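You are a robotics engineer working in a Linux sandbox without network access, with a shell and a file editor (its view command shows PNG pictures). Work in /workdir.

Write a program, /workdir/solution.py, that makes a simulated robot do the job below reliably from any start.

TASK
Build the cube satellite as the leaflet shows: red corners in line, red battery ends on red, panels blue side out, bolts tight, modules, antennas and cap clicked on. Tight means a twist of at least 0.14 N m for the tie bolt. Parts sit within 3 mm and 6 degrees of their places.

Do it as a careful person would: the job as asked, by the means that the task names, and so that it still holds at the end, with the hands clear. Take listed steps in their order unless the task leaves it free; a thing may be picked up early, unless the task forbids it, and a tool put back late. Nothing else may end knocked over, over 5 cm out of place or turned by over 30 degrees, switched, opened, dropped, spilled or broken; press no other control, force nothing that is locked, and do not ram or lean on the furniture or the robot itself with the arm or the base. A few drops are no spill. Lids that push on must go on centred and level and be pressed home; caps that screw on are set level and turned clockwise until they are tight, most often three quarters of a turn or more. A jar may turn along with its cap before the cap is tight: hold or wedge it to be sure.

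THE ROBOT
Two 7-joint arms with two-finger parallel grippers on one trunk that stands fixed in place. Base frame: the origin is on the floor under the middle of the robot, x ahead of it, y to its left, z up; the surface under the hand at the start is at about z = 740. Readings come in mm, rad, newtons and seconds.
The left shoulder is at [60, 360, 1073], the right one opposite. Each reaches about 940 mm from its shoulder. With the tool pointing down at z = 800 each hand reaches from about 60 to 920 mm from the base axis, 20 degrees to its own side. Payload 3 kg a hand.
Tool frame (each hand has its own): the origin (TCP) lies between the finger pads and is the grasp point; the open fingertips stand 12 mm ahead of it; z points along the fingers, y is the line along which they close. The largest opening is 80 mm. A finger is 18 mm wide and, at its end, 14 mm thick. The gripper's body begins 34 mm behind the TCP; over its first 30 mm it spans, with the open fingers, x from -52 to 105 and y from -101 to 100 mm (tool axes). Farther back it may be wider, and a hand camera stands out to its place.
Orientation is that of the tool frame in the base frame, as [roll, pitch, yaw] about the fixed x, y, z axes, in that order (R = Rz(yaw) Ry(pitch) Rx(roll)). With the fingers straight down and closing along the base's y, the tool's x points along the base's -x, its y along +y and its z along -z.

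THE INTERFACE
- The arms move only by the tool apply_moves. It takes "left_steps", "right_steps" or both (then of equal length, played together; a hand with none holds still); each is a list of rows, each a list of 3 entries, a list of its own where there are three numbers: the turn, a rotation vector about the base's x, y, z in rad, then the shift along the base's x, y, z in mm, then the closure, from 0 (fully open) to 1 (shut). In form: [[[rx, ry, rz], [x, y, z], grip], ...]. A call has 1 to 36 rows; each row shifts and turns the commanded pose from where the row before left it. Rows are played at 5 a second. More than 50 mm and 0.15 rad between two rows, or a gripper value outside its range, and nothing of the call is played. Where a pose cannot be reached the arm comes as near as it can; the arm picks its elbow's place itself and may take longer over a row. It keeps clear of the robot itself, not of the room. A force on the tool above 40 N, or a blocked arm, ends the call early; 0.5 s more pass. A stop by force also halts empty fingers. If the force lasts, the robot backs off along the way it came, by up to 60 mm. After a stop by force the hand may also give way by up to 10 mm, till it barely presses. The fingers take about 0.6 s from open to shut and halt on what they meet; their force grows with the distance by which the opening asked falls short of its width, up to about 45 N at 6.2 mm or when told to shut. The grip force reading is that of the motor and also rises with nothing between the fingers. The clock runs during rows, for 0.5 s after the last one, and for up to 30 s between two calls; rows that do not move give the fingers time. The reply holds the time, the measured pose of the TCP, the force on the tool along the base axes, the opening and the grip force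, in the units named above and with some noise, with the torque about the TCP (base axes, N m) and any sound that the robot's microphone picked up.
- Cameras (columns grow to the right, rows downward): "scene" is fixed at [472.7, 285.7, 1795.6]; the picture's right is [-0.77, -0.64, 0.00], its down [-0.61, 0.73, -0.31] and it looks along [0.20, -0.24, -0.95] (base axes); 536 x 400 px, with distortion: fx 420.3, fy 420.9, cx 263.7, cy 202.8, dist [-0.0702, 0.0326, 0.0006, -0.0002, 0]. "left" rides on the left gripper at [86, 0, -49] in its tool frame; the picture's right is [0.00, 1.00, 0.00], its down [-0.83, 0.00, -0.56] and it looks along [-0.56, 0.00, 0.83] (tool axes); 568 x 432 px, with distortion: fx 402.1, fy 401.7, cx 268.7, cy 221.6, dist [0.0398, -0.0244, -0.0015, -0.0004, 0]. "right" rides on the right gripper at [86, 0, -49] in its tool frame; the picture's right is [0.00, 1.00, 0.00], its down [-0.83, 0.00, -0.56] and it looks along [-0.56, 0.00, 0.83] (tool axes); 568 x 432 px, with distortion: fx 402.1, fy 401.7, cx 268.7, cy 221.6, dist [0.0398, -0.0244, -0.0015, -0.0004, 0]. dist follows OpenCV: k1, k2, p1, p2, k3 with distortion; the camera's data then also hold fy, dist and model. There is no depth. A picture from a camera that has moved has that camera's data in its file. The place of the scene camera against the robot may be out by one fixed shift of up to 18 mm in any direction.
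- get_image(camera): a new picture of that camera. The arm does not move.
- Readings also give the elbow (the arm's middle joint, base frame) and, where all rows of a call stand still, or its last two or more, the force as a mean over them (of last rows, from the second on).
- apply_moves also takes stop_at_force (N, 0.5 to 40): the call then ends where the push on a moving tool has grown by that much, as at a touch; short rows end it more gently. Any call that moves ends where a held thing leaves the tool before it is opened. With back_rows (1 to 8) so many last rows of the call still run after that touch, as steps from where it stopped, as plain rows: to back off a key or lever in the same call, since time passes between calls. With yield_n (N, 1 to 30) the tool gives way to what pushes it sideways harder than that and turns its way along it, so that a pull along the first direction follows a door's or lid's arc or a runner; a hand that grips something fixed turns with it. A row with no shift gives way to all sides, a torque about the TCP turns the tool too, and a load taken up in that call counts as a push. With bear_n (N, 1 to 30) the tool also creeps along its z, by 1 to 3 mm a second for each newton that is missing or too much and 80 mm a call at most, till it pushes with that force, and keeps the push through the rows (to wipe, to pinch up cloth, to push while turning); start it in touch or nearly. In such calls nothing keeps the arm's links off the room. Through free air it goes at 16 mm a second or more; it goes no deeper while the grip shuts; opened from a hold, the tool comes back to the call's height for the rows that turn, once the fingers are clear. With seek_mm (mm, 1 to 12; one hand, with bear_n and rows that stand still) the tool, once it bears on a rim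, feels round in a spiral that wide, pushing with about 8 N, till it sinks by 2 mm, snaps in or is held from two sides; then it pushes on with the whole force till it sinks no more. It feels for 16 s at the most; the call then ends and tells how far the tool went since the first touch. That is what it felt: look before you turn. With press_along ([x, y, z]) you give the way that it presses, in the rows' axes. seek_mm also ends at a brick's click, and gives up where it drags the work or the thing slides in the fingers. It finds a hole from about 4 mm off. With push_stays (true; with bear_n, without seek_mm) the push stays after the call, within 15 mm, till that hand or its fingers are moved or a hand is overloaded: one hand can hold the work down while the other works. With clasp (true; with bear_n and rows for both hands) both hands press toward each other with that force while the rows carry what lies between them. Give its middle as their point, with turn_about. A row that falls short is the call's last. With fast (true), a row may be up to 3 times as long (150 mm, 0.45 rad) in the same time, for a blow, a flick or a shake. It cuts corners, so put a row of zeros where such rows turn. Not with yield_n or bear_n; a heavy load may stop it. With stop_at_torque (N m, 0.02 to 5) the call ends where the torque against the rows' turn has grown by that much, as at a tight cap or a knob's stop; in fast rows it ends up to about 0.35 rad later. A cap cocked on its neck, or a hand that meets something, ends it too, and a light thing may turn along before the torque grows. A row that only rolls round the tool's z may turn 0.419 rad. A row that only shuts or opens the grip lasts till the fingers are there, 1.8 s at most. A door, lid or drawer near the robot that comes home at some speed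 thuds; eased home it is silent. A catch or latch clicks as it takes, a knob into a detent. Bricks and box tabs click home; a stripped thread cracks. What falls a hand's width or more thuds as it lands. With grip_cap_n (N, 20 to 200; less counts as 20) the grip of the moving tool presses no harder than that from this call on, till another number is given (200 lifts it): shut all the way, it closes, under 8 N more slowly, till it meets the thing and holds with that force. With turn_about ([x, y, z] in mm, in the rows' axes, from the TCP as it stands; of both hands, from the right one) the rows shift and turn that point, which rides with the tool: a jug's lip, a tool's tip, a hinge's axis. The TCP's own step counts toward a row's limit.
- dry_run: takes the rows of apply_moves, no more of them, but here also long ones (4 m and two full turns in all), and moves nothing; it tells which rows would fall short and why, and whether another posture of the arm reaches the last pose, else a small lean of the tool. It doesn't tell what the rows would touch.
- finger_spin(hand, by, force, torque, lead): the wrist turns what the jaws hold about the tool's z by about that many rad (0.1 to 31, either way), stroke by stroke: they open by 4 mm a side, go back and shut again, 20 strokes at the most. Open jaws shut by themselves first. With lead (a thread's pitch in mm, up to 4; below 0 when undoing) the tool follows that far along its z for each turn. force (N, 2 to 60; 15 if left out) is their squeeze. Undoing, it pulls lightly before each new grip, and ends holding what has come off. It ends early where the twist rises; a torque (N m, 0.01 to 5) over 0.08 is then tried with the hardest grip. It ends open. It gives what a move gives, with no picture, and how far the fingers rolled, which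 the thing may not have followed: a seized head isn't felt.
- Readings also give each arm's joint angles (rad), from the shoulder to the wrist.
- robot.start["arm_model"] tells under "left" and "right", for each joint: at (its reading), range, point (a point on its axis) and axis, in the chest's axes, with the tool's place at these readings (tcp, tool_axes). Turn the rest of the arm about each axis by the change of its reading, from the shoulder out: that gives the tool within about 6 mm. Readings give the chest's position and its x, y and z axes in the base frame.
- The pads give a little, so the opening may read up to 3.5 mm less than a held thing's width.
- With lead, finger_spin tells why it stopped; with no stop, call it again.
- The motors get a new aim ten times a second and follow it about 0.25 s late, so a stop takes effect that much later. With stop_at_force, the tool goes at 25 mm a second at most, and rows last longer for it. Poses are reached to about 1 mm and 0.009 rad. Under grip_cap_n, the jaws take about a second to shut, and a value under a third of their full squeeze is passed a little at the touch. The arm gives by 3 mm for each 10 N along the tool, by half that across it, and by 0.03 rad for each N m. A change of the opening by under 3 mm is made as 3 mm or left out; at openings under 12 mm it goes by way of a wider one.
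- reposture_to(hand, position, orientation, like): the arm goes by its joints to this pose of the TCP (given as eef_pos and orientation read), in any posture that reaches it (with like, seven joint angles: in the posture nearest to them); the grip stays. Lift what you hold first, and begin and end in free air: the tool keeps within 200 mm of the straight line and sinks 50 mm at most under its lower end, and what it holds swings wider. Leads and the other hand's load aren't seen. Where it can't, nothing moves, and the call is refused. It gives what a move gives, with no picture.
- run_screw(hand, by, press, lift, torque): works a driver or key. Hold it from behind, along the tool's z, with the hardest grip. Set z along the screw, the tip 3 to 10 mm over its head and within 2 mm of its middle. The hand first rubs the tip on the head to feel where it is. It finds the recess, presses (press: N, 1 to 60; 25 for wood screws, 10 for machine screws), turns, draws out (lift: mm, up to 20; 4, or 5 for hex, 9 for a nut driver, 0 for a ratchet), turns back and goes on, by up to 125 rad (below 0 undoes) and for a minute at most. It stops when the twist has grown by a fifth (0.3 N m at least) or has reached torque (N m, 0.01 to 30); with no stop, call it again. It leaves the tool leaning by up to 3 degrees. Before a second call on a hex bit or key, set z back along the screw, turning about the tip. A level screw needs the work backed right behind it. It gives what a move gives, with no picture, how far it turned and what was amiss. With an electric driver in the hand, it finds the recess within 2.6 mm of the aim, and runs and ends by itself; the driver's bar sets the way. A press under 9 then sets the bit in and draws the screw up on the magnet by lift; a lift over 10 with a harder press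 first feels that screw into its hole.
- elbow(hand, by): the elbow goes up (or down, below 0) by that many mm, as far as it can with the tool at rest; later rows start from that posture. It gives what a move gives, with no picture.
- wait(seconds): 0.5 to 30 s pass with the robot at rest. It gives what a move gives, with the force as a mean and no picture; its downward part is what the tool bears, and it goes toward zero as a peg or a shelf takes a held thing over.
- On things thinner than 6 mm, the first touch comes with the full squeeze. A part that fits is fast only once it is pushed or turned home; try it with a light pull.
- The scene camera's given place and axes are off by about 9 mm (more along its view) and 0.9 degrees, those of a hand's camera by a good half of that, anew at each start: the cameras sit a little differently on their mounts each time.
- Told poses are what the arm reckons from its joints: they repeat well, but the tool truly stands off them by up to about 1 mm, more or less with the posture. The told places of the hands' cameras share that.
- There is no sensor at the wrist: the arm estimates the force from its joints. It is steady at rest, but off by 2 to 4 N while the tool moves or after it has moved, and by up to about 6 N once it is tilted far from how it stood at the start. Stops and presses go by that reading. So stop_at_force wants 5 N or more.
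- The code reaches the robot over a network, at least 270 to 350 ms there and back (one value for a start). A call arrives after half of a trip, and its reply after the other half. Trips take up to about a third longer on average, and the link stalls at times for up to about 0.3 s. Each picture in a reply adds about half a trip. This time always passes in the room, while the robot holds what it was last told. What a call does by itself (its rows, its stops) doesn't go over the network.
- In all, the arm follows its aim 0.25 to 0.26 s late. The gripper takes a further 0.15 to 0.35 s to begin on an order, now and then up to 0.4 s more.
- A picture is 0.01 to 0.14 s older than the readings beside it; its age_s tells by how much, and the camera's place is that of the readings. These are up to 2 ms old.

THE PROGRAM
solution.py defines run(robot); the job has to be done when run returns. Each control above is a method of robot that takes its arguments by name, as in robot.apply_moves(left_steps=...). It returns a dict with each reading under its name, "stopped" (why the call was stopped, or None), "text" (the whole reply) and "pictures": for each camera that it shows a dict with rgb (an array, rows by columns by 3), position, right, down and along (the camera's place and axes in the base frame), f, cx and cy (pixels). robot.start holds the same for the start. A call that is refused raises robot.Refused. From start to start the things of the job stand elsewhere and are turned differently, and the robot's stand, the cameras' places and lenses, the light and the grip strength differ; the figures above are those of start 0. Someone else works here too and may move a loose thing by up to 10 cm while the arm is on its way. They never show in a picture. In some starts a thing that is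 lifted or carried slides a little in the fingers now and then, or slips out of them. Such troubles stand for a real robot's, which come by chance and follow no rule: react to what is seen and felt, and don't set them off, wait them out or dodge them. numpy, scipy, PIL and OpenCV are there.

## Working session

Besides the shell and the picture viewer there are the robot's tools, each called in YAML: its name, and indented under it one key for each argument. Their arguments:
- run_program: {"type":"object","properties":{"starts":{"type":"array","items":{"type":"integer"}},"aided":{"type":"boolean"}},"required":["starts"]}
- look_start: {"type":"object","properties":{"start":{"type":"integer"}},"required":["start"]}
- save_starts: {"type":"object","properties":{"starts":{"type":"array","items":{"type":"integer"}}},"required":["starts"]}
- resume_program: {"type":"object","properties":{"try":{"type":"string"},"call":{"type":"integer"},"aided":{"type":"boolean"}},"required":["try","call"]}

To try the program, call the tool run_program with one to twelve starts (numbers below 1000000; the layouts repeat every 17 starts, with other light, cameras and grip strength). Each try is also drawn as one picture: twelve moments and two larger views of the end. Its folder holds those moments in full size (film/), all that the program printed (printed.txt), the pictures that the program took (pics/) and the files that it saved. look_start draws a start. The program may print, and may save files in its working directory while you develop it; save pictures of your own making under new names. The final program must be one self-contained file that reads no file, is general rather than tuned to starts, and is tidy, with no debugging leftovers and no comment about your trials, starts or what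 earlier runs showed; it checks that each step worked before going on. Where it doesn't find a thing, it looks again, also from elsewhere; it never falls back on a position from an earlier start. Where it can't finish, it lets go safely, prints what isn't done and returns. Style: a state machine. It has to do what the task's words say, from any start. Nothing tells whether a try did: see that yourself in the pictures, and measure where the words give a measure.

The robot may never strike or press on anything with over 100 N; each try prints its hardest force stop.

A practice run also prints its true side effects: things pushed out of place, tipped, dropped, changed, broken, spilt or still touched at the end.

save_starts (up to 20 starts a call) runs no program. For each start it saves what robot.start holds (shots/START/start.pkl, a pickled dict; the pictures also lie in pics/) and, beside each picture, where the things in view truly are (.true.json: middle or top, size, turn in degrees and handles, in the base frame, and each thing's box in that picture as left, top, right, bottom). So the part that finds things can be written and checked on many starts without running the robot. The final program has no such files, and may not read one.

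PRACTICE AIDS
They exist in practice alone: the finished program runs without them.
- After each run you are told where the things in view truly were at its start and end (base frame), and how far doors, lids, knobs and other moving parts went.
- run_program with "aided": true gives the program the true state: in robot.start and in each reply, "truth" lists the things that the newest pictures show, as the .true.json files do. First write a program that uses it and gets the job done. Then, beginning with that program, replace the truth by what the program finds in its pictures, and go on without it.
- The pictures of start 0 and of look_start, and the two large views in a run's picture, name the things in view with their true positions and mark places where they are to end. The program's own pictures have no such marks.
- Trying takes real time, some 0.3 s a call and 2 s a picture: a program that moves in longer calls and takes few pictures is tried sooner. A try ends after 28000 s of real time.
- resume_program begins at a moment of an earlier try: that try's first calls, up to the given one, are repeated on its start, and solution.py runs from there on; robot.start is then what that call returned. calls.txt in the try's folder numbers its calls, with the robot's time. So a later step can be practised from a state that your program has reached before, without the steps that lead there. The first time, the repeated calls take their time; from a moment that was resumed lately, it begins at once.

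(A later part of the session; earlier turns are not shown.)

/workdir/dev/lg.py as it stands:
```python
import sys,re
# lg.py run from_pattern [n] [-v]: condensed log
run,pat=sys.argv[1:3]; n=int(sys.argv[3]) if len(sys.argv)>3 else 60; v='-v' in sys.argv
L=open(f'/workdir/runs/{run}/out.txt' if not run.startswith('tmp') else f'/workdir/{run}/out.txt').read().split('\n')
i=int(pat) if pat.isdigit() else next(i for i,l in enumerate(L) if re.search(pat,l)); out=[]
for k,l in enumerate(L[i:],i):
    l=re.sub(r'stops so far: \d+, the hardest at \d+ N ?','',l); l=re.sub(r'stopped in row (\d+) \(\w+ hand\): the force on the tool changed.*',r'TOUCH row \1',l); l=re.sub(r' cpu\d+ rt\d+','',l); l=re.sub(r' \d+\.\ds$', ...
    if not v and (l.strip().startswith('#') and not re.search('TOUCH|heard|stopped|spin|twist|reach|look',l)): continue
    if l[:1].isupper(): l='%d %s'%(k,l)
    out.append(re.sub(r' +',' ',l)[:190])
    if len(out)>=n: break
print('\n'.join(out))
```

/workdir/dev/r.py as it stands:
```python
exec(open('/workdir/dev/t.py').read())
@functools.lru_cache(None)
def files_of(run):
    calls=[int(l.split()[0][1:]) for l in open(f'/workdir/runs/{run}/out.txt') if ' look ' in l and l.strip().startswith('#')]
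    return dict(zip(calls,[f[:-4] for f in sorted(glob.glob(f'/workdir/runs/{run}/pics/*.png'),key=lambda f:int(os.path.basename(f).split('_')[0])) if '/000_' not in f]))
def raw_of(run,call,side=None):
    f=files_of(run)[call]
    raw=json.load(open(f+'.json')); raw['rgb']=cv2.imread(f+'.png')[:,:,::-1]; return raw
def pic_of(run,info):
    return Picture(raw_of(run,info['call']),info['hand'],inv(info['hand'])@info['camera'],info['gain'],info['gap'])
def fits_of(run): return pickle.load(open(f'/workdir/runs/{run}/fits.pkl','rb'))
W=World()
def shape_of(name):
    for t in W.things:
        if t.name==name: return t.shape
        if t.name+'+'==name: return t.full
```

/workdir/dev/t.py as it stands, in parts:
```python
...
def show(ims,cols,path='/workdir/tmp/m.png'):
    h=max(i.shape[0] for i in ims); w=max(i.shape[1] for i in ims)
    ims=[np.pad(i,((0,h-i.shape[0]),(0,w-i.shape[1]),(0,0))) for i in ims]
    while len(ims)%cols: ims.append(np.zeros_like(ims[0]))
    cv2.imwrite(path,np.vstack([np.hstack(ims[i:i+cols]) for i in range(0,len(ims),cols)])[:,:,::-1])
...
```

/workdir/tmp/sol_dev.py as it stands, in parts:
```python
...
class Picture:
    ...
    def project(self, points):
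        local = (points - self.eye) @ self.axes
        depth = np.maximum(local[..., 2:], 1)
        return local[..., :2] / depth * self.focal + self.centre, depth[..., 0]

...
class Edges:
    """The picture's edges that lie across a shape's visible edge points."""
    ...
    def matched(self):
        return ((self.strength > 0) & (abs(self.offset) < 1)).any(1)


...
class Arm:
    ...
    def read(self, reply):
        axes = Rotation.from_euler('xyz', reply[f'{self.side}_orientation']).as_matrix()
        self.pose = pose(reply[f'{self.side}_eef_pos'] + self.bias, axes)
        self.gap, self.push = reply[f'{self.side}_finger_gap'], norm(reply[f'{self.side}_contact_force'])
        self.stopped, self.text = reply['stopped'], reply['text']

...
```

View /workdir/tmp/m.png

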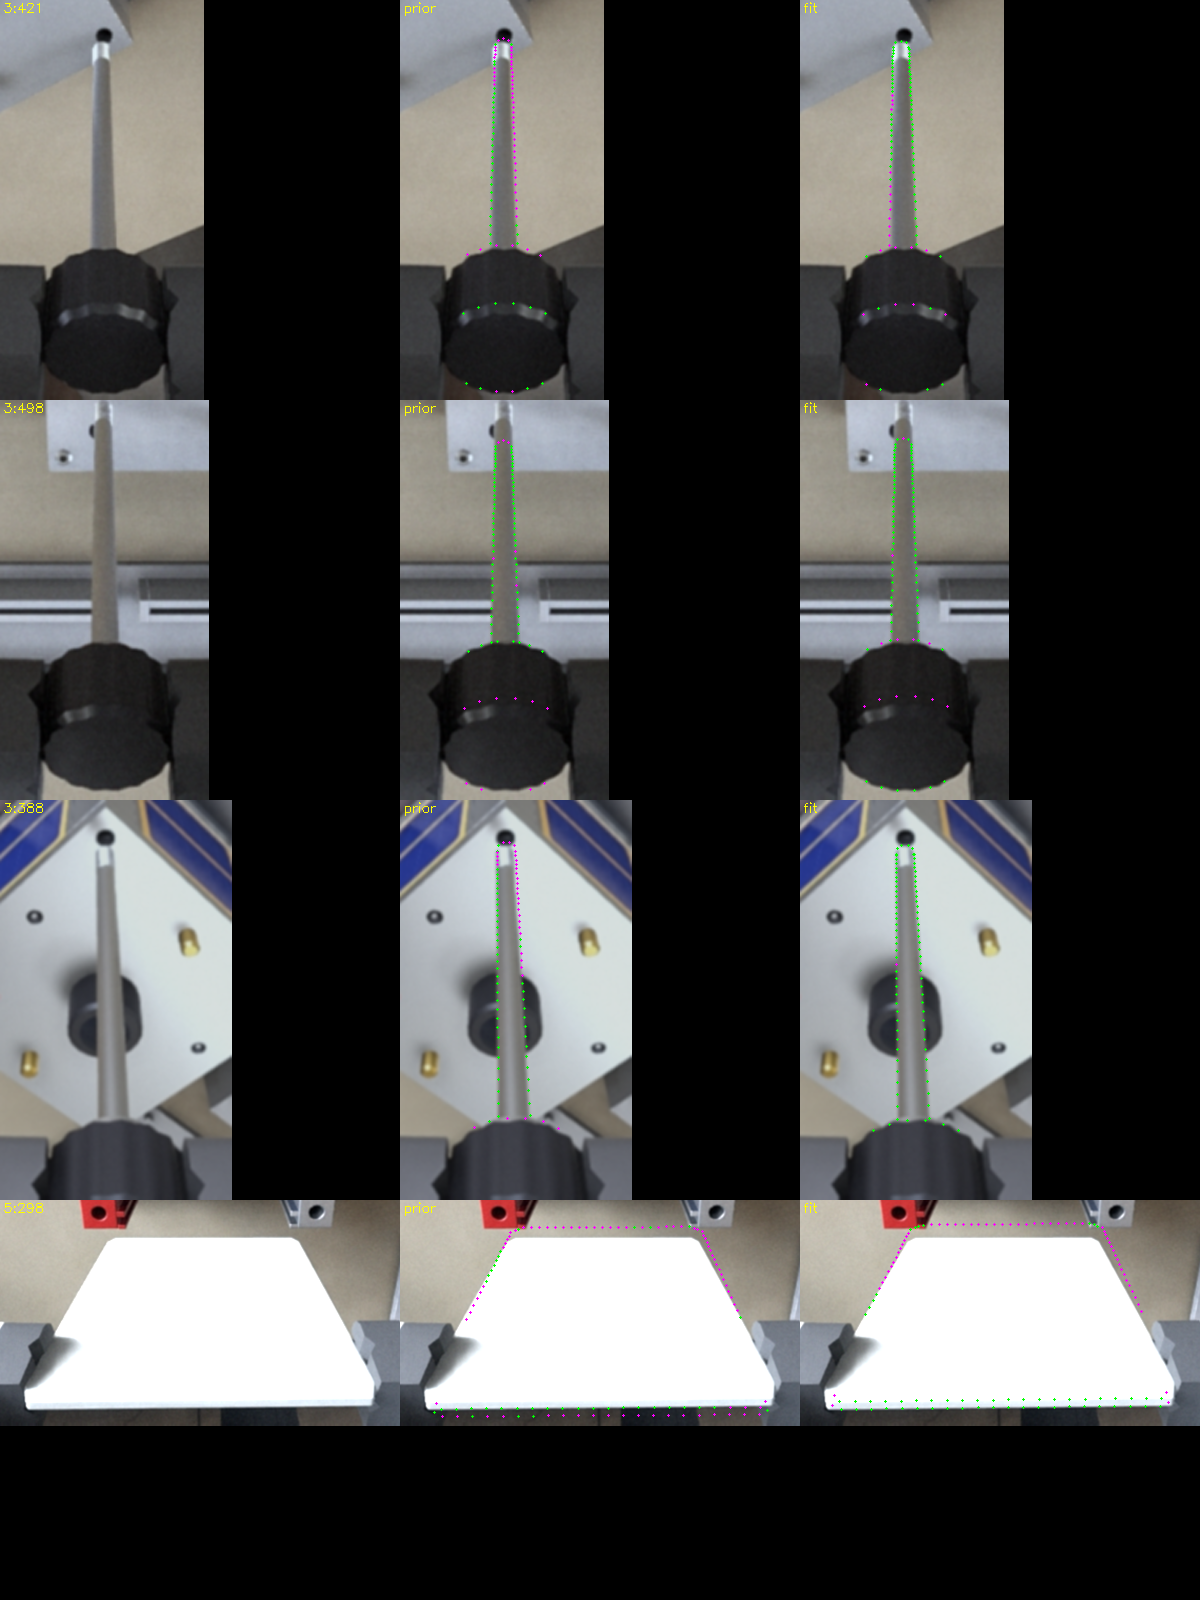

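```bash
cd /workdir; for s in 3 5 6 7; do grep "plan cell" runs/027_start$s/out.txt | cut -c1-170; done; python3 dev/lg.py 027_start7 654 8 -v | cut -c1-150; cat > dev/h2.py <<'EOF'
exec(open('/workdir/dev/r.py').read())
ims=[]
def crop(run,call,items,c,r=60,z=4):
    f=[f for f in fits_of(run) if f['pics'][0].get('call')==call][0]; p=pic_of(run,f['pics'][0])
    uv=p.project(np.array(c,float))[0]; lo=np.clip(uv-r,0,None).astype(int); hi=np.minimum(uv+r,p.size).astype(int); z=600/2/r
    im=cv2.resize(np.uint8(np.clip(p.rgb*150,0,255))[lo[1]:hi[1],lo[0]:hi[0]],None,fx=z,fy=z,interpolation=cv2.INTER_CUBIC)
    for n,T in [(f['shape'],f['fits'][0][0])]+f['scene']:
        if n in items:
            e=Edges(p,shape_of(n),T,[],2)
            for q,o in zip((p.project(e.points)[0]-lo+.5)*z-.5,e.matched()): cv2.circle(im,(int(round(q[0])),int(round(q[1]))),1,(0,255,0) if o else (255,0,255),-1)
    ims.append(im)
crop('027_start5',100,['cradle'],(630,-70,745),150)
crop('027_start7',241,['blue deck'],(885,262,760),150)
show(ims,2)
EOF
python3 dev/h2.py
```

```text
  plan cell (609.1 -70.1 755.0 y0.3 t90.0) left cost 1.3 w 18 pick (607.4 -70.1 761.3 y-90 l-15) put (801.2 100.0 790.0 y-90 l-0) to (799.7 100.0 774.0 y-0.0 t90.0) FINAL
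  plan cell (651.1 -69.8 755.0 y0.3 t90.0) left cost 3.5 w 64 pick (651.1 -69.8 761.5 y0 l-0) put (609.1 -70.0 761.5 y0 l0) to (609.1 -70.1 755.0 y0.3 t90.0) RELAY
  plan cell (608.4 -69.9 754.1 y-0.4 t89.8) left cost 1.9 w 18 pick (606.1 -71.0 762.6 y-88 l25) put (739.2 98.8 792.3 y-90 l20) to (740.7 100.0 774.0 y-0.0 t90.0) FINAL
  plan cell (609.3 -70.4 755.0 y-0.3 t90.0) left cost 1.4 w 18 pick (607.7 -70.4 761.3 y-90 l-15) put (801.6 99.9 790.0 y-90 l-0) to (800.1 99.9 774.0 y0.1 t90.0) FINAL
  plan cell (651.3 -70.6 755.0 y-0.3 t90.0) left cost 3.6 w 64 pick (651.3 -70.6 761.5 y-0 l-0) put (609.3 -70.4 761.5 y-0 l-0) to (609.3 -70.4 755.0 y-0.3 t90.0) RELAY
  plan cell (608.9 -71.7 754.6 y0.1 t89.3) left cost 1.3 w 18 pick (606.9 -72.2 762.2 y-88 l18) put (739.6 99.2 791.3 y-90 l10) to (741.1 99.8 774.0 y0.1 t90.0) FINAL
  plan cell (609.7 -72.1 754.6 y0.5 t90.4) left cost 1.9 w 18 pick (607.7 -71.6 762.2 y-91 l-18) put (739.6 100.4 791.3 y-90 l-10) to (741.1 99.8 774.0 y0.1 t90.0) FINAL
  plan cell (610.6 -73.0 754.6 y0.6 t89.9) left cost 1.9 w 18 pick (608.4 -74.3 763.1 y-87 l25) put (739.6 98.6 792.3 y-90 l20) to (741.1 99.8 774.0 y0.1 t90.0) FINAL
  plan cell (609.2 -69.4 755.0 y-0.1 t90.0) left cost 1.3 w 18 pick (607.5 -69.4 761.3 y-90 l15) put (801.0 99.7 790.0 y-90 l-0) to (799.5 99.7 774.0 y-0.0 t90.0) FINAL
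  plan cell (651.2 -69.4 755.0 y-0.1 t90.0) left cost 3.5 w 64 pick (651.2 -69.4 761.5 y-0 l-0) put (609.2 -69.4 761.5 y-0 l0) to (609.2 -69.4 755.0 y-0.1 t90.0) RELAY
  plan cell (608.0 -70.2 754.9 y-0.1 t90.0) left cost 1.1 w 18 pick (606.4 -70.2 761.1 y-90 l15) put (739.0 99.7 790.0 y-90 l-0) to (740.5 99.7 774.0 y-0.0 t90.0) FINAL
  plan cell (608.9 -69.2 755.0 y1.0 t90.0) left cost 1.2 w 18 pick (607.2 -69.3 761.3 y-89 l15) put (800.5 100.1 790.0 y-90 l-0) to (799.0 100.1 774.0 y-0.0 t90.0) FINAL
  plan cell (650.9 -68.5 755.0 y1.0 t90.0) left cost 3.5 w 64 pick (650.9 -68.5 761.5 y1 l-0) put (608.9 -69.2 761.5 y1 l0) to (608.9 -69.2 755.0 y1.0 t90.0) RELAY
  plan cell (608.1 -69.6 754.8 y1.1 t90.0) left cost 1.3 w 18 pick (606.1 -70.2 762.3 y-88 l18) put (738.5 99.5 791.3 y-90 l10) to (740.0 100.1 774.0 y-0.0 t90.0) FINAL
654 PICK t476 tries 5 blue deck
 #248 l n2 (885.1 263.2 803.8 y-173 l36) gap 40.2 gf 0 F [0, 1, 2]
 #249 l n9 f7 (884.6 263.4 766.3 y-173 l36) gap 40.2 gf 0 F [0, 2, 2]
 #250 l n3 (884.8 263.4 766.4 y-173 l36) gap 35.7 gf 39 F [0, 0, 4]
 #251 l n2 (884.6 263.6 774.6 y-173 l36) gap 35.7 gf 39 F [1, 1, -1]
 held (873.6 262.2 748.1 y7.2 t0.1) in hand [-15.08 0. 2.04] feeler 0
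660 CARRY t484 tries 5 blue deck
 #252 l n13 (781.4 100.0 858.8 y180 l36) gap 35.7 gf 38 F [0, 1, 1]
```

View /workdir/tmp/m.png

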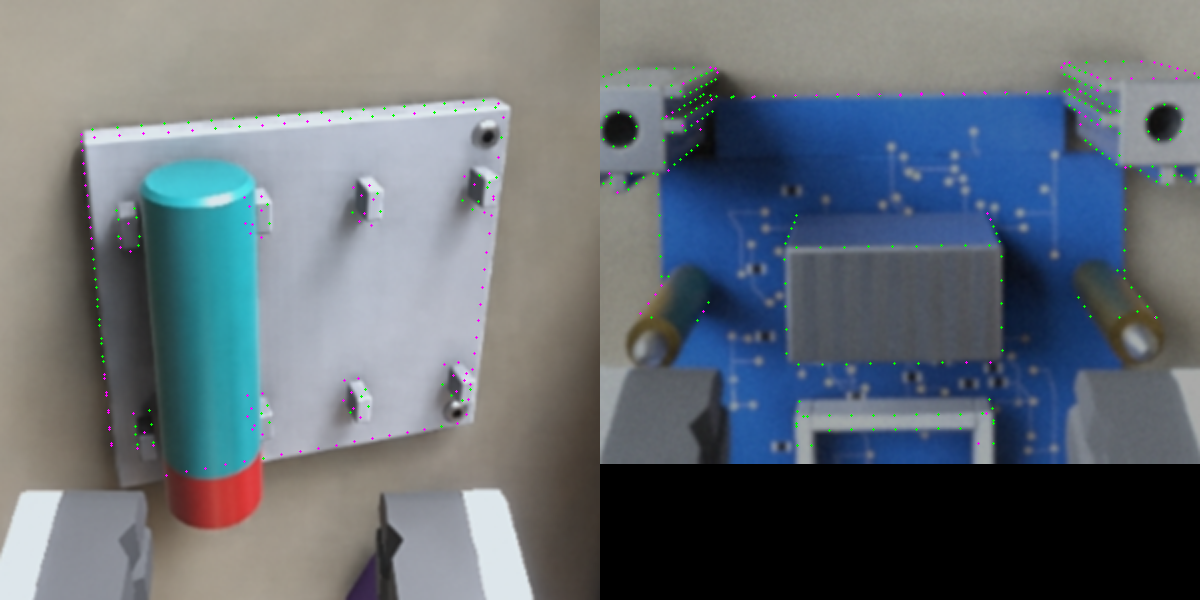

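```bash
cd /workdir; ls; wc -l src/*.py dev/*.py; ls runs | tail -20
```

```text
dev
pics
runs
shots
solution.py
src
start0
tmp
    87 src/a_geometry.py
   253 src/b_shapes.py
   343 src/c_vision.py
   147 src/d_arm.py
   163 src/e_parts.py
   236 src/f_world.py
    57 src/g_hands.py
   475 src/h_job.py
    17 dev/a1.py
   100 dev/arm0.py
    57 dev/ba1.py
    41 dev/ba2.py
    42 dev/base.py
     6 dev/build.py
    16 dev/c1.py
    10 dev/c2.py
     8 dev/c3.py
    36 dev/cam.py
    12 dev/d1.py
    16 dev/e1.py
    34 dev/e2.py
    23 dev/e3.py
    14 dev/e4.py
    36 dev/e5.py
    17 dev/f1.py
    27 dev/g0.py
    24 dev/g1.py
    18 dev/g2.py
    13 dev/g3.py
    13 dev/h1.py
    14 dev/h2.py
    86 dev/hooks.py
    14 dev/l1.py
    14 dev/l2.py
    12 dev/lg.py
    23 dev/lo.py
    15 dev/log.py
   136 dev/mock.py
    14 dev/mont.py
    14 dev/p1.py
    16 dev/r.py
    12 dev/sh.py
     4 dev/sub.py
    25 dev/t.py
     7 dev/t1.py
    11 dev/t2.py
    12 dev/t3.py
    26 dev/t4.py
    42 dev/t6.py
    64 dev/vis0.py
    27 dev/x1.py
    10 dev/x2.py
    51 dev/x3.py
    39 dev/x4.py
    32 dev/x5.py
    31 dev/x6.py
    75 dev/x7.py
    16 dev/x8.py
    13 dev/x9.py
  3196 total
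023_start5
023_start6
024_start3
024_start5
024_start6
024_start7
024_start9
025_start3
025_start5
025_start6
025_start7
026_start3
026_start5
026_start6
026_start7
027_start3
027_start5
027_start6
027_start7
028_start6
```

```bash
cd /workdir; cat src/h_job.py
```

```text
# ------------------------------------------------------- the state machine

MOST_TRIES = 8
TOUCH, NUDGE, PRESS = 6, 8, 27
TIGHT = 0.2
# Distance, side and lean of the views for calibration, and the point of the jig that each aims at.
JIG_VIEWS = [(240, 80, 10, (0, 0, 0)), (290, 40, -12, (0, -60, 0)), (180, 15, 4, (-10, 0, 0)),
             (250, 0, 20, (0, 50, 0)), (290, -40, -12, (-40, 0, 0)), (240, -80, 10, (0, 0, 0)),
             (190, -30, -12, (-20, -20, 0)), (220, 55, -12, (0, 0, 0))]
# Shifts along and across the camera's view that are tried while a part does not go in.
FEELERS = [(0, 0), (0, 0), (0.8, 0), (-0.8, 0), (0, 0.8), (0, -0.8), (1.6, 0), (-1.6, 0), (0, 1.6), (0, -1.6)]


class Job:
    """Each state is a method that returns the next state."""

    def __init__(self, robot):
        self.world = World()
        self.hands = Hands(robot, self.world)
        self.todo = list(self.world.places)
        self.part = self.move = self.held = self.gripped = self.mishap = None
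        self.tries = self.presses = self.feeler = 0
        self.barred, self.error = set(), np.zeros(3)

    @property
    def arm(self):
        return self.hands.arm

    @property
    def grip_key(self):
        return self.move.arm.side, self.move.grip.hand.tobytes()

    @property
    def loose_bolts(self):
        return [part for part in self.world.parts if part.name == 'bolt' and part.place and not part.fast]

    def run(self):
        state = self.find_jig
        while state:
            state = self.step(state)

    def step(self, state):
        try:
            return state()
        except Mishap as mishap:
            self.mishap = mishap
            self.tries += 1
            return self.recover if self.tries < MOST_TRIES else self.give_up

    # Finding the things

    def jig_in(self, picture):
        jig = self.world.jig
        fits = search([picture], jig.shape, [at(z=22)], [], UNCALIBRATED, TABLE + np.array([-9, 0, 9]))
        return fits[0].pose if fits and is_sure(fits[0], jig.shape) else None

    def find_jig(self):
        for picture in itertools.chain(map(Arm.look, self.hands.arms), self.hands.sweep()):
            where = self.jig_in(picture)
            if where is not None:
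                self.world.jig.seen_at(at(*where[:2, 3], TABLE + 22, yaw_of(where)))
                return self.calibrate
        raise Mishap('the jig is not in sight')

    def jig_views(self, arm):
        """Pictures of the jig from many sides, each with the jig's pose before the camera."""
        jig, views = self.world.jig, []
        for distance, side, lean, offset in JIG_VIEWS:
            picture = self.hands.view(arm, placed(jig.pose, offset), distance, side + 5 * self.tries, lean)
            where = self.jig_in(picture) if picture else None
            if where is not None:
                views.append((picture, inv(picture.camera) @ refine([picture], jig.shape, where, [], LOOSE).pose))
            if len(views) == 6:
                break
        return views

    def calibrate(self):
        """Finds how each camera sits on its hand, from views of the jig and of the finger pads."""
        jig, pads = self.world.jig, self.world.pads
        for arm in self.hands.arms:
            views = self.jig_views(arm)
            if len(views) < 3:
                raise Mishap('the jig shows in too few views')
            sightings = [(jig.shape, seen, picture.hand) for picture, seen in views]
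            mount, where = calibrate(sightings, jig.pose)
            # Only the fingers stand still from picture to picture.
            still = dict(views[0][0].raw, rgb=np.median([picture.raw['rgb'] for picture, _ in views], axis=0))
            fit = track([Picture(still, pose(), mount, arm.gain)], pads, pose(), [], PADS)
            if fit.edges > 0.6:
                mount, where = calibrate(sightings + [(pads, inv(mount) @ fit.pose, None)], jig.pose)
            if np.median([apart(picture.hand @ mount @ seen, where)[0] for picture, seen in views]) > 2.5:
                raise Mishap('the views of the jig do not agree')
            if arm is self.hands.arms[0]:
                jig.seen_at(at(*where[:2, 3], TABLE + 22, yaw_of(where)))
            arm.mount = mount
            arm.correct_by(jig.pose[:3, 3] - where[:3, 3])
        self.world.calibrated = True
        return self.survey

    def whole_in(self, picture, shape, rest):
        """The pose of a shape that stands on the table in full view, or None."""
        for fit in search([picture], shape, [rest], self.world.scene()):
            inside = picture.sample(picture.valid, picture.project(placed(fit.pose, shape.skin))[0]).mean()
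            if is_sure(fit, shape) and inside > 0.9 and self.world.is_vacant(shape, fit.pose):
                return fit.pose
        return None

    def survey(self):
        world = self.world
        missing = [thing for thing in world.holders + world.parts if thing.pose is None and not world.holder_of(thing)]
        for picture in self.hands.sweep():
            for thing in missing:
                if thing in world.holders:
                    self.find_holder(thing, picture)
                else:
                    where = self.whole_in(picture, thing.shape, thing.kind.rests[0])
                    if where is not None:
                        thing.seen_at(where)
            missing = [thing for thing in missing if thing.pose is None]
            if not missing:
                break
        if any(holder.pose is None for holder in world.holders):
            raise Mishap('not in sight: ' + ', '.join(thing.name for thing in missing))
        return self.take_stock

    def find_holder(self, holder, picture):
        """Finds a full holder anew, and which way round each part stands in it."""
        parts = [part for part in self.world.parts if part.kind is holder.holds]
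        for thing in [holder] + parts:
            thing.pose = None
        where = self.whole_in(picture, holder.full, holder.rest)
        if where is None:
            return False
        holder.seen_at(where @ inv(holder.rest))
        for part, slot in zip(parts, holder.slots):
            part.seen_at(slot[0].pose)
        for part, slot in zip(parts, holder.slots):
            fits = [refine([picture], part.shape, place.pose, self.world.scene(part), LEANING) for place in slot]
            if merit(fits[1]) > merit(fits[0]) + 0.25:
                part.seen_at(slot[1].pose)
        return True

    def take_stock(self):
        """Looks straight at each holder, since at a picture's edge one slot may pass for the next."""
        for holder in self.world.holders:
            pictures = self.hands.views_of(placed(holder.pose @ holder.rest, holder.full.centre), 290)
            if not any(self.find_holder(holder, picture) for picture in pictures):
                raise Mishap(f'the {holder.name} is not where it seemed')
        self.world.surveyed, self.tries = True, 0
        return self.choose

    def likely_spots(self, part):
        """Yields where a lost part was last, then wherever something like it shows."""
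        if part.last_seen is not None:
            yield part.last_seen
        for picture in self.hands.sweep():
            fits = search([picture], part.shape, part.kind.rests, self.world.scene(), LOOSE)
            for fit in fits[:2]:
                if merit(fit) > 0.85 * part.shape.sure and self.world.is_vacant(part.shape, fit.pose):
                    yield placed(fit.pose, part.shape.centre)

    def locate(self):
        """Looks for the part on the table, and then on top of the other things."""
        part, shape = self.part, self.part.shape
        part.pose = None
        scene = self.world.scene()
        for spot in self.likely_spots(part):
            pictures = list(self.hands.views_of(spot, 240))
            for freedom, levels in ((STANDING, (TABLE,)), (LOOSE, TABLE + np.arange(4, 125, 11))):
                for fit in search(pictures, shape, part.kind.rests, scene, freedom, levels)[:4]:
                    freer = track(pictures, shape, fit.pose, scene, LOOSE)
                    fit = freer if merit(freer) > merit(fit) + 0.08 else fit
                    if is_sure(fit, shape) and self.world.is_vacant(shape, fit.pose):
                        part.seen_at(fit.pose)
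                        return self.choose
        self.tries += 3
        raise Mishap(f'the {part.name} is not in sight')

    # Taking a part to its place

    def choose(self):
        """Decides what to do next for the first open step of the leaflet."""
        if not self.todo:
            return self.finish
        if self.tries >= MOST_TRIES:
            return self.give_up
        if self.loose_bolts and self.todo[0].kind.name != 'bolt':
            return self.tighten
        kind = self.todo[0].kind
        parts = [part for part in self.world.parts if part.kind is kind and not part.place]
        for self.part in parts:
            if self.part.pose is None:
                return self.locate
            for place in self.todo:
                height = place.height_of(self.part) if place.kind is kind else None
                if height is not None:
                    self.move = NO_MOVE._replace(place=place)
                    if self.is_home(height):
                        return self.accept
                    if self.presses < 3:
                        return self.press
        plans = [(Planner(self.world, self.hands.arms, part).plan(self.todo[0], self.barred), part) for part in parts]
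        self.move, self.part = min(plans, key=lambda plan: plan[0].cost)
        return self.make_room if self.move is NO_MOVE else self.approach

    def make_room(self):
        """Moves a loose part away that keeps the hand from the part."""
        world, arms, part = self.world, self.hands.arms, self.part
        for other in world.parts:
            is_near = other.pose is not None and norm(other.last_seen - part.last_seen) < 90 + other.shape.radius
            if (is_near and other is not part and not other.place and not world.holder_of(other)
                    and Planner(world, arms, part, other).plan(self.todo[0], self.barred) is not NO_MOVE):
                move = Planner(world, arms, other).out_of_the_way()
                if move is not NO_MOVE:
                    self.part, self.move = other, move
                    return self.approach
        part.pose = None
        raise Mishap(f'no grip takes the {part.name} to its place')

    def is_home(self, height):
        place = self.move.place
        if place.kind.clicks:
            return height < 2.5 and self.part.fast or height < 1.2 and self.presses >= 2
        return height < (4 if place.mouth > 50 else 1.8)

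    def approach(self):
        """Looks at the part from just above it."""
        part, move = self.part, self.move
        put = move.place.above(move.place.release) @ move.spin @ inv(part.pose) @ move.hand
        self.hands.take_turn(move.arm)
        if self.grip_key not in self.barred and not move.arm.reaches(move.hand, put):
            self.barred.add(self.grip_key)
            return self.choose
        self.hands.travel(move.arm, shifted(move.hand, UP * HOVER), move.grip.opening)
        freedom = LEANING if self.world.holder_of(part) else CLOSE_UP
        fit = track([move.arm.look()], part.shape, part.pose, self.world.scene(part), freedom)
        if not confirms(fit, part.shape, part.pose):
            part.pose = None
            raise Mishap(f'the {part.name} is not where it was')
        hand = part.kind.unspun(fit.pose, part.pose) @ inv(part.pose) @ move.hand
        miss, angle = apart(hand, move.hand)
        part.seen_at(part.kind.unspun(fit.pose, part.pose))
        if miss > 8 or angle > 8 or move.arm.slack(hand) < 2:
            self.tries += 0.5
            return self.choose
        self.move = move._replace(hand=hand)
        return self.pick

    def pick(self):
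        arm, part, hand, grip = self.arm, self.part, self.move.hand, self.move.grip
        arm.move(shifted(hand, UP * (HOVER - 8)), step=10)
        touched = arm.move(hand, step=5, force=TOUCH + 1)
        if arm.pose[2, 3] > hand[2, 3] + 3:
            self.barred.add(self.grip_key)
            raise Mishap(f'the fingers met something above the {part.name}')
        if touched:
            arm.rise(1.5)
        arm.jaws(0)
        if arm.stopped or abs(arm.gap + 1 - grip.width) > 3.5:
            arm.jaws(grip.opening)
            part.pose = None
            raise Mishap(f'the fingers missed the {part.name}')
        # The jaws centre the part between them.
        self.held = self.gripped = shifted(inv(hand) @ part.pose, placed(inv(arm.pose), hand[:3, 3]) * (1, 0, 1))
        part.pose, part.fast = None, False
        self.presses, self.feeler, self.error = 0, 0, np.zeros(3)
        arm.rise(self.world.ground().hand_lift(arm.aim, 0, 0, 0).clip(0) + 8, step=8)
        return self.carry

    def hand_at(self, height):
        """The hand's pose that has the held part that high above its seat."""
        return shifted(self.move.place.above(height), self.error) @ self.move.spin @ inv(self.held)

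    def carry(self):
        self.hands.travel(self.arm, self.hand_at(self.move.place.mouth + 9), 0, (self.part.shape, self.held))
        if self.arm.gap < self.move.grip.width - 6:
            raise Slip(f'the {self.part.name} is no longer between the fingers')
        return self.align

    def align(self):
        """Measures the part in the fingers and its host in one picture."""
        arm, shape, place = self.arm, self.part.shape, self.move.place
        picture, scene = arm.look(), self.world.scene()
        expected, closing = picture.hand @ self.gripped, picture.hand[:3, 1]
        frame = pose(picture.hand[:3, 3], np.transpose([np.cross(closing, UP), closing, UP]))
        frame[:3, :3] = Rotation.from_matrix(frame[:3, :3]).as_matrix()
        fit = track([picture], shape, expected, scene, GRIPPED, frame)
        slid = max((track([picture], shape, shifted(expected, UP * slide), scene, SLID, frame)
                    for slide in (0, -6)), key=merit)
        if slid.edges > max(fit.edges + 0.2, 0.6) and merit(slid) > merit(fit):
            self.held = self.gripped = inv(picture.hand) @ self.part.kind.unspun(slid.pose, expected)
        elif confirms(fit, shape, expected):
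            self.held = inv(picture.hand) @ self.part.kind.unspun(fit.pose, expected)
        if place.host:
            self.error = self.world.anchor(picture, place.host, (shape, picture.hand @ self.held))
        miss, angle = apart(self.hand_at(place.mouth + 9), arm.pose)
        if miss < 5 and angle < 3:
            return self.lower
        planner = Planner(self.world, self.hands.arms, self.part)
        move = planner.with_part_held(arm, self.held, self.move.grip.width, [place])
        if move is NO_MOVE:
            return self.set_aside
        self.move = self.move._replace(spin=move.spin)
        return self.carry

    def lower(self):
        """Brings the part down into its place, and tells by the height whether it went in."""
        arm, place = self.arm, self.move.place
        across = unit(np.cross(UP, arm.pose[:3, 3] - placed(arm.pose, arm.mount[:3, 3])))
        along, aside = FEELERS[self.feeler]
        shift = along * np.cross(across, UP) + aside * across
        end = place.release or -2.5
        arm.heard_click()
        arm.move(shifted(self.hand_at(place.mouth + 3), shift), step=4)
        touched = arm.move(shifted(self.hand_at(max(place.mouth - 7, end)), shift), step=1.5, force=TOUCH)
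        if not touched and end < place.mouth - 7:
            arm.move(shifted(self.hand_at(end), shift), step=2 if end < 0 else 4, force=TOUCH + 1)
        if place.mouth and arm.pose[2, 3] - self.hand_at(0)[2, 3] > place.inside:
            arm.move(shifted(arm.aim, UP * (self.hand_at(place.mouth + 9)[2, 3] - arm.aim[2, 3])), step=5)
            self.feeler += 1
            return self.align if self.feeler < len(FEELERS) else self.set_aside
        if place in self.todo and place.kind.clicks and not place.release:
            arm.move(shifted(self.hand_at(-10), shift), step=1.5, force=PRESS)
        return self.release

    def release(self):
        arm, grip, ground = self.arm, self.move.grip, self.world.ground()
        openings = [gap for gap in (grip.opening, grip.width + 6, grip.width + 3.5)
                    if ground.lift(fingers(round(gap, 1)), arm.pose, 0.3) < 0]
        arm.jaws(openings[0] if openings else grip.width + 1.5)
        self.part.last_seen = placed(arm.pose @ self.held, self.part.shape.centre)
        self.held = None
        arm.move(shifted(arm.aim, UP * 15), step=5)
        arm.rise(HOVER - 15)
        self.part.fast = arm.heard_click()
        return self.check

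    def check(self):
        """Looks where the part has come to rest; from more sides unless it seems to be on its seat."""
        part, place, scene = self.part, self.move.place, self.world.scene(self.part)
        seat = place.pose @ self.move.spin if part.pose is None else min(
            place.pose @ part.kind.spins, key=lambda where: apart(where, part.pose)[1])
        pictures = []
        for picture in itertools.chain([self.arm.look()], self.hands.views_of(placed(seat, part.shape.centre), 190)):
            if place.host:
                self.world.anchor(picture, place.host, (part.shape, seat))
            pictures.append(picture)
            rough = max((refine(pictures, part.shape, shifted(seat, UP * height), scene, FIXED, reaches=(4, 2))
                         for height in np.arange(0, place.mouth + 3, 2.5)), key=merit)
            fit = track(pictures, part.shape, rough.pose, scene, SETTLED)
            fit = fit if merit(fit) > merit(rough) + 0.05 else rough
            shift, angle = part.kind.apart(fit.pose, seat)
            if confirms(fit, part.shape, seat) and norm(shift[:2]) < 2 and shift[2] < 3 and angle < 4:
                break
        if not confirms(fit, part.shape, seat):
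            return self.locate
        part.seen_at(fit.pose)
        self.tries += 0.5
        return self.choose

    def press(self):
        """Pushes a part that has entered its place home with the shut fingers."""
        part, place = self.part, self.move.place
        highest = part.shape.skin[:, 2].max() if abs(part.pose[2, 2]) > 0.7 else part.shape.skin[:, 0].max()
        top = pose(part.pose[:3, 3] + highest * (part.pose[:3, 2] if abs(part.pose[2, 2]) > 0.7 else UP))
        arm, hand = Planner(self.world, self.hands.arms, part).working_pose(top @ PUSHES, 0)
        self.hands.travel(arm, shifted(hand, UP * 20), 0)
        arm.move(shifted(hand, UP * 5), step=6)
        arm.heard_click()
        force = PRESS + 5 * self.presses if part.kind.clicks else NUDGE
        self.presses += 1
        arm.move(shifted(hand, -UP * (place.height_of(part) + 0.65 * force)), step=2, force=force)
        arm.move(shifted(hand, UP * HOVER), step=15)
        part.fast |= arm.heard_click()
        arm.jaws(50)
        return self.check

    def accept(self):
        part, place = self.part, self.move.place
        part.seen_at(place.pose)
        part.place, part.fast = place, False
        self.todo.remove(place)
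        self.tries = self.presses = 0
        self.barred.clear()
        return self.choose

    def tighten(self):
        """Turns a bolt until its twist rises, and looks whether its head is down."""
        bolt = self.part = self.loose_bolts[0]
        arm, hand = Planner(self.world, self.hands.arms, bolt).working_pose(pose(bolt.pose[:3, 3]) @ TURNING, 30)
        self.hands.travel(arm, shifted(hand, UP * HOVER), 30)
        error = self.world.anchor(arm.look(), bolt.place.host)
        hand = shifted(hand, error + np.append(bolt.place.pose[:2, 3] - hand[:2, 3] - 9 * hand[:2, 2], 0))
        arm.move(shifted(hand, UP * 18), step=15)
        arm.move(hand, step=4, force=TOUCH + 1)
        if arm.pose[2, 3] > hand[2, 3] + 3:
            raise Mishap('the fingers met something above the bolt')
        tight = any(arm.spin(25, TIGHT) for _ in range(2))
        arm.jaws(32)
        arm.rise(HOVER)
        picture, scene = arm.look(), self.world.scene(bolt)
        self.world.anchor(picture, bolt.place.host)
        fit = max((refine([picture], bolt.shape, shifted(bolt.place.pose, UP * height), scene, FIXED)
                   for height in (-5, -2.5, 0)), key=merit)
        bolt.seen_at(fit.pose)
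        if not tight or fit.pose[2, 3] > bolt.place.pose[2, 3] - 2.5:
            raise Mishap('a bolt is not tight')
        bolt.fast, self.tries = True, 0
        return self.choose

    # When something goes wrong, and the end

    def set_aside(self):
        """Puts the held part back into its holder or on the table, to take it anew."""
        planner = Planner(self.world, self.hands.arms, self.part)
        stops = planner.holder_stops() or [stop for rest in self.part.kind.rests for stop in planner.table_stops(rest)]
        stops = [stop for stop in stops if stop is not self.move.place]
        move = planner.with_part_held(self.arm, self.held, self.move.grip.width, stops)
        self.tries += 1
        if move is NO_MOVE or self.tries > MOST_TRIES + 2:
            return self.give_up
        self.move, self.feeler = self.move._replace(place=move.place, spin=move.spin), 0
        return self.carry

    def recover(self):
        """Gets the hand clear after a mishap and takes the job up again."""
        arm = self.arm
        if not self.world.surveyed:
            arm.rise(20)
            if self.world.jig.pose is None:
                return self.find_jig
            return self.survey if self.world.calibrated else self.calibrate
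        if self.held is not None and not isinstance(self.mishap, Slip):
            arm.rise(15, step=5)
            return self.carry if self.tries < MOST_TRIES - 3 else self.set_aside
        if self.held is not None:
            self.part.last_seen = np.append(placed(arm.pose @ self.held, self.part.shape.centre)[:2], TABLE + 20)
            self.held = None
        elif arm.opening == 0 and self.move.grip:
            arm.jaws(self.move.grip.opening)
        arm.rise(max(self.world.ground().hand_lift(arm.aim, arm.opening, 10, 10), 25), step=10)
        return self.choose

    def give_up(self):
        """Says why it stops. What the hand still holds is let go in touch with the table, or with what is below."""
        print(f'Stopped: {self.mishap}')
        arm = self.arm
        if self.held is not None and not isinstance(self.mishap, Slip):
            shape = self.part.shape
            for spot in self.world.free_spots(self.part):
                hand = shifted(arm.aim, np.append(spot, TABLE + 100) - placed(arm.aim @ self.held, shape.centre))
                if np.isfinite(arm.strain(hand)):
                    with contextlib.suppress(Mishap):
                        self.hands.travel(arm, hand, 0, (shape, self.held))
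                        break
            with contextlib.suppress(Mishap):
                drop = shape.lowest(arm.aim @ self.held) - TABLE + 3
                arm.move(shifted(arm.aim, -UP * drop), step=5, force=TOUCH)
            arm.jaws(min(self.move.grip.width + 12, OPEN))
        with contextlib.suppress(Mishap):
            arm.rise(HOVER, step=10)
        return self.finish

    def finish(self):
        for arm in self.hands.arms:
            try:
                self.hands.park(arm)
            except Mishap as mishap:
                print(f'The {arm.side} arm did not get back: {mishap}')
        left = [place.kind.name for place in self.todo] + ['tightening a bolt'] * len(self.loose_bolts)
        print('Not done: ' + ', '.join(left) if left else 'The satellite is built.')


def run(robot):
    Job(robot).run()
```

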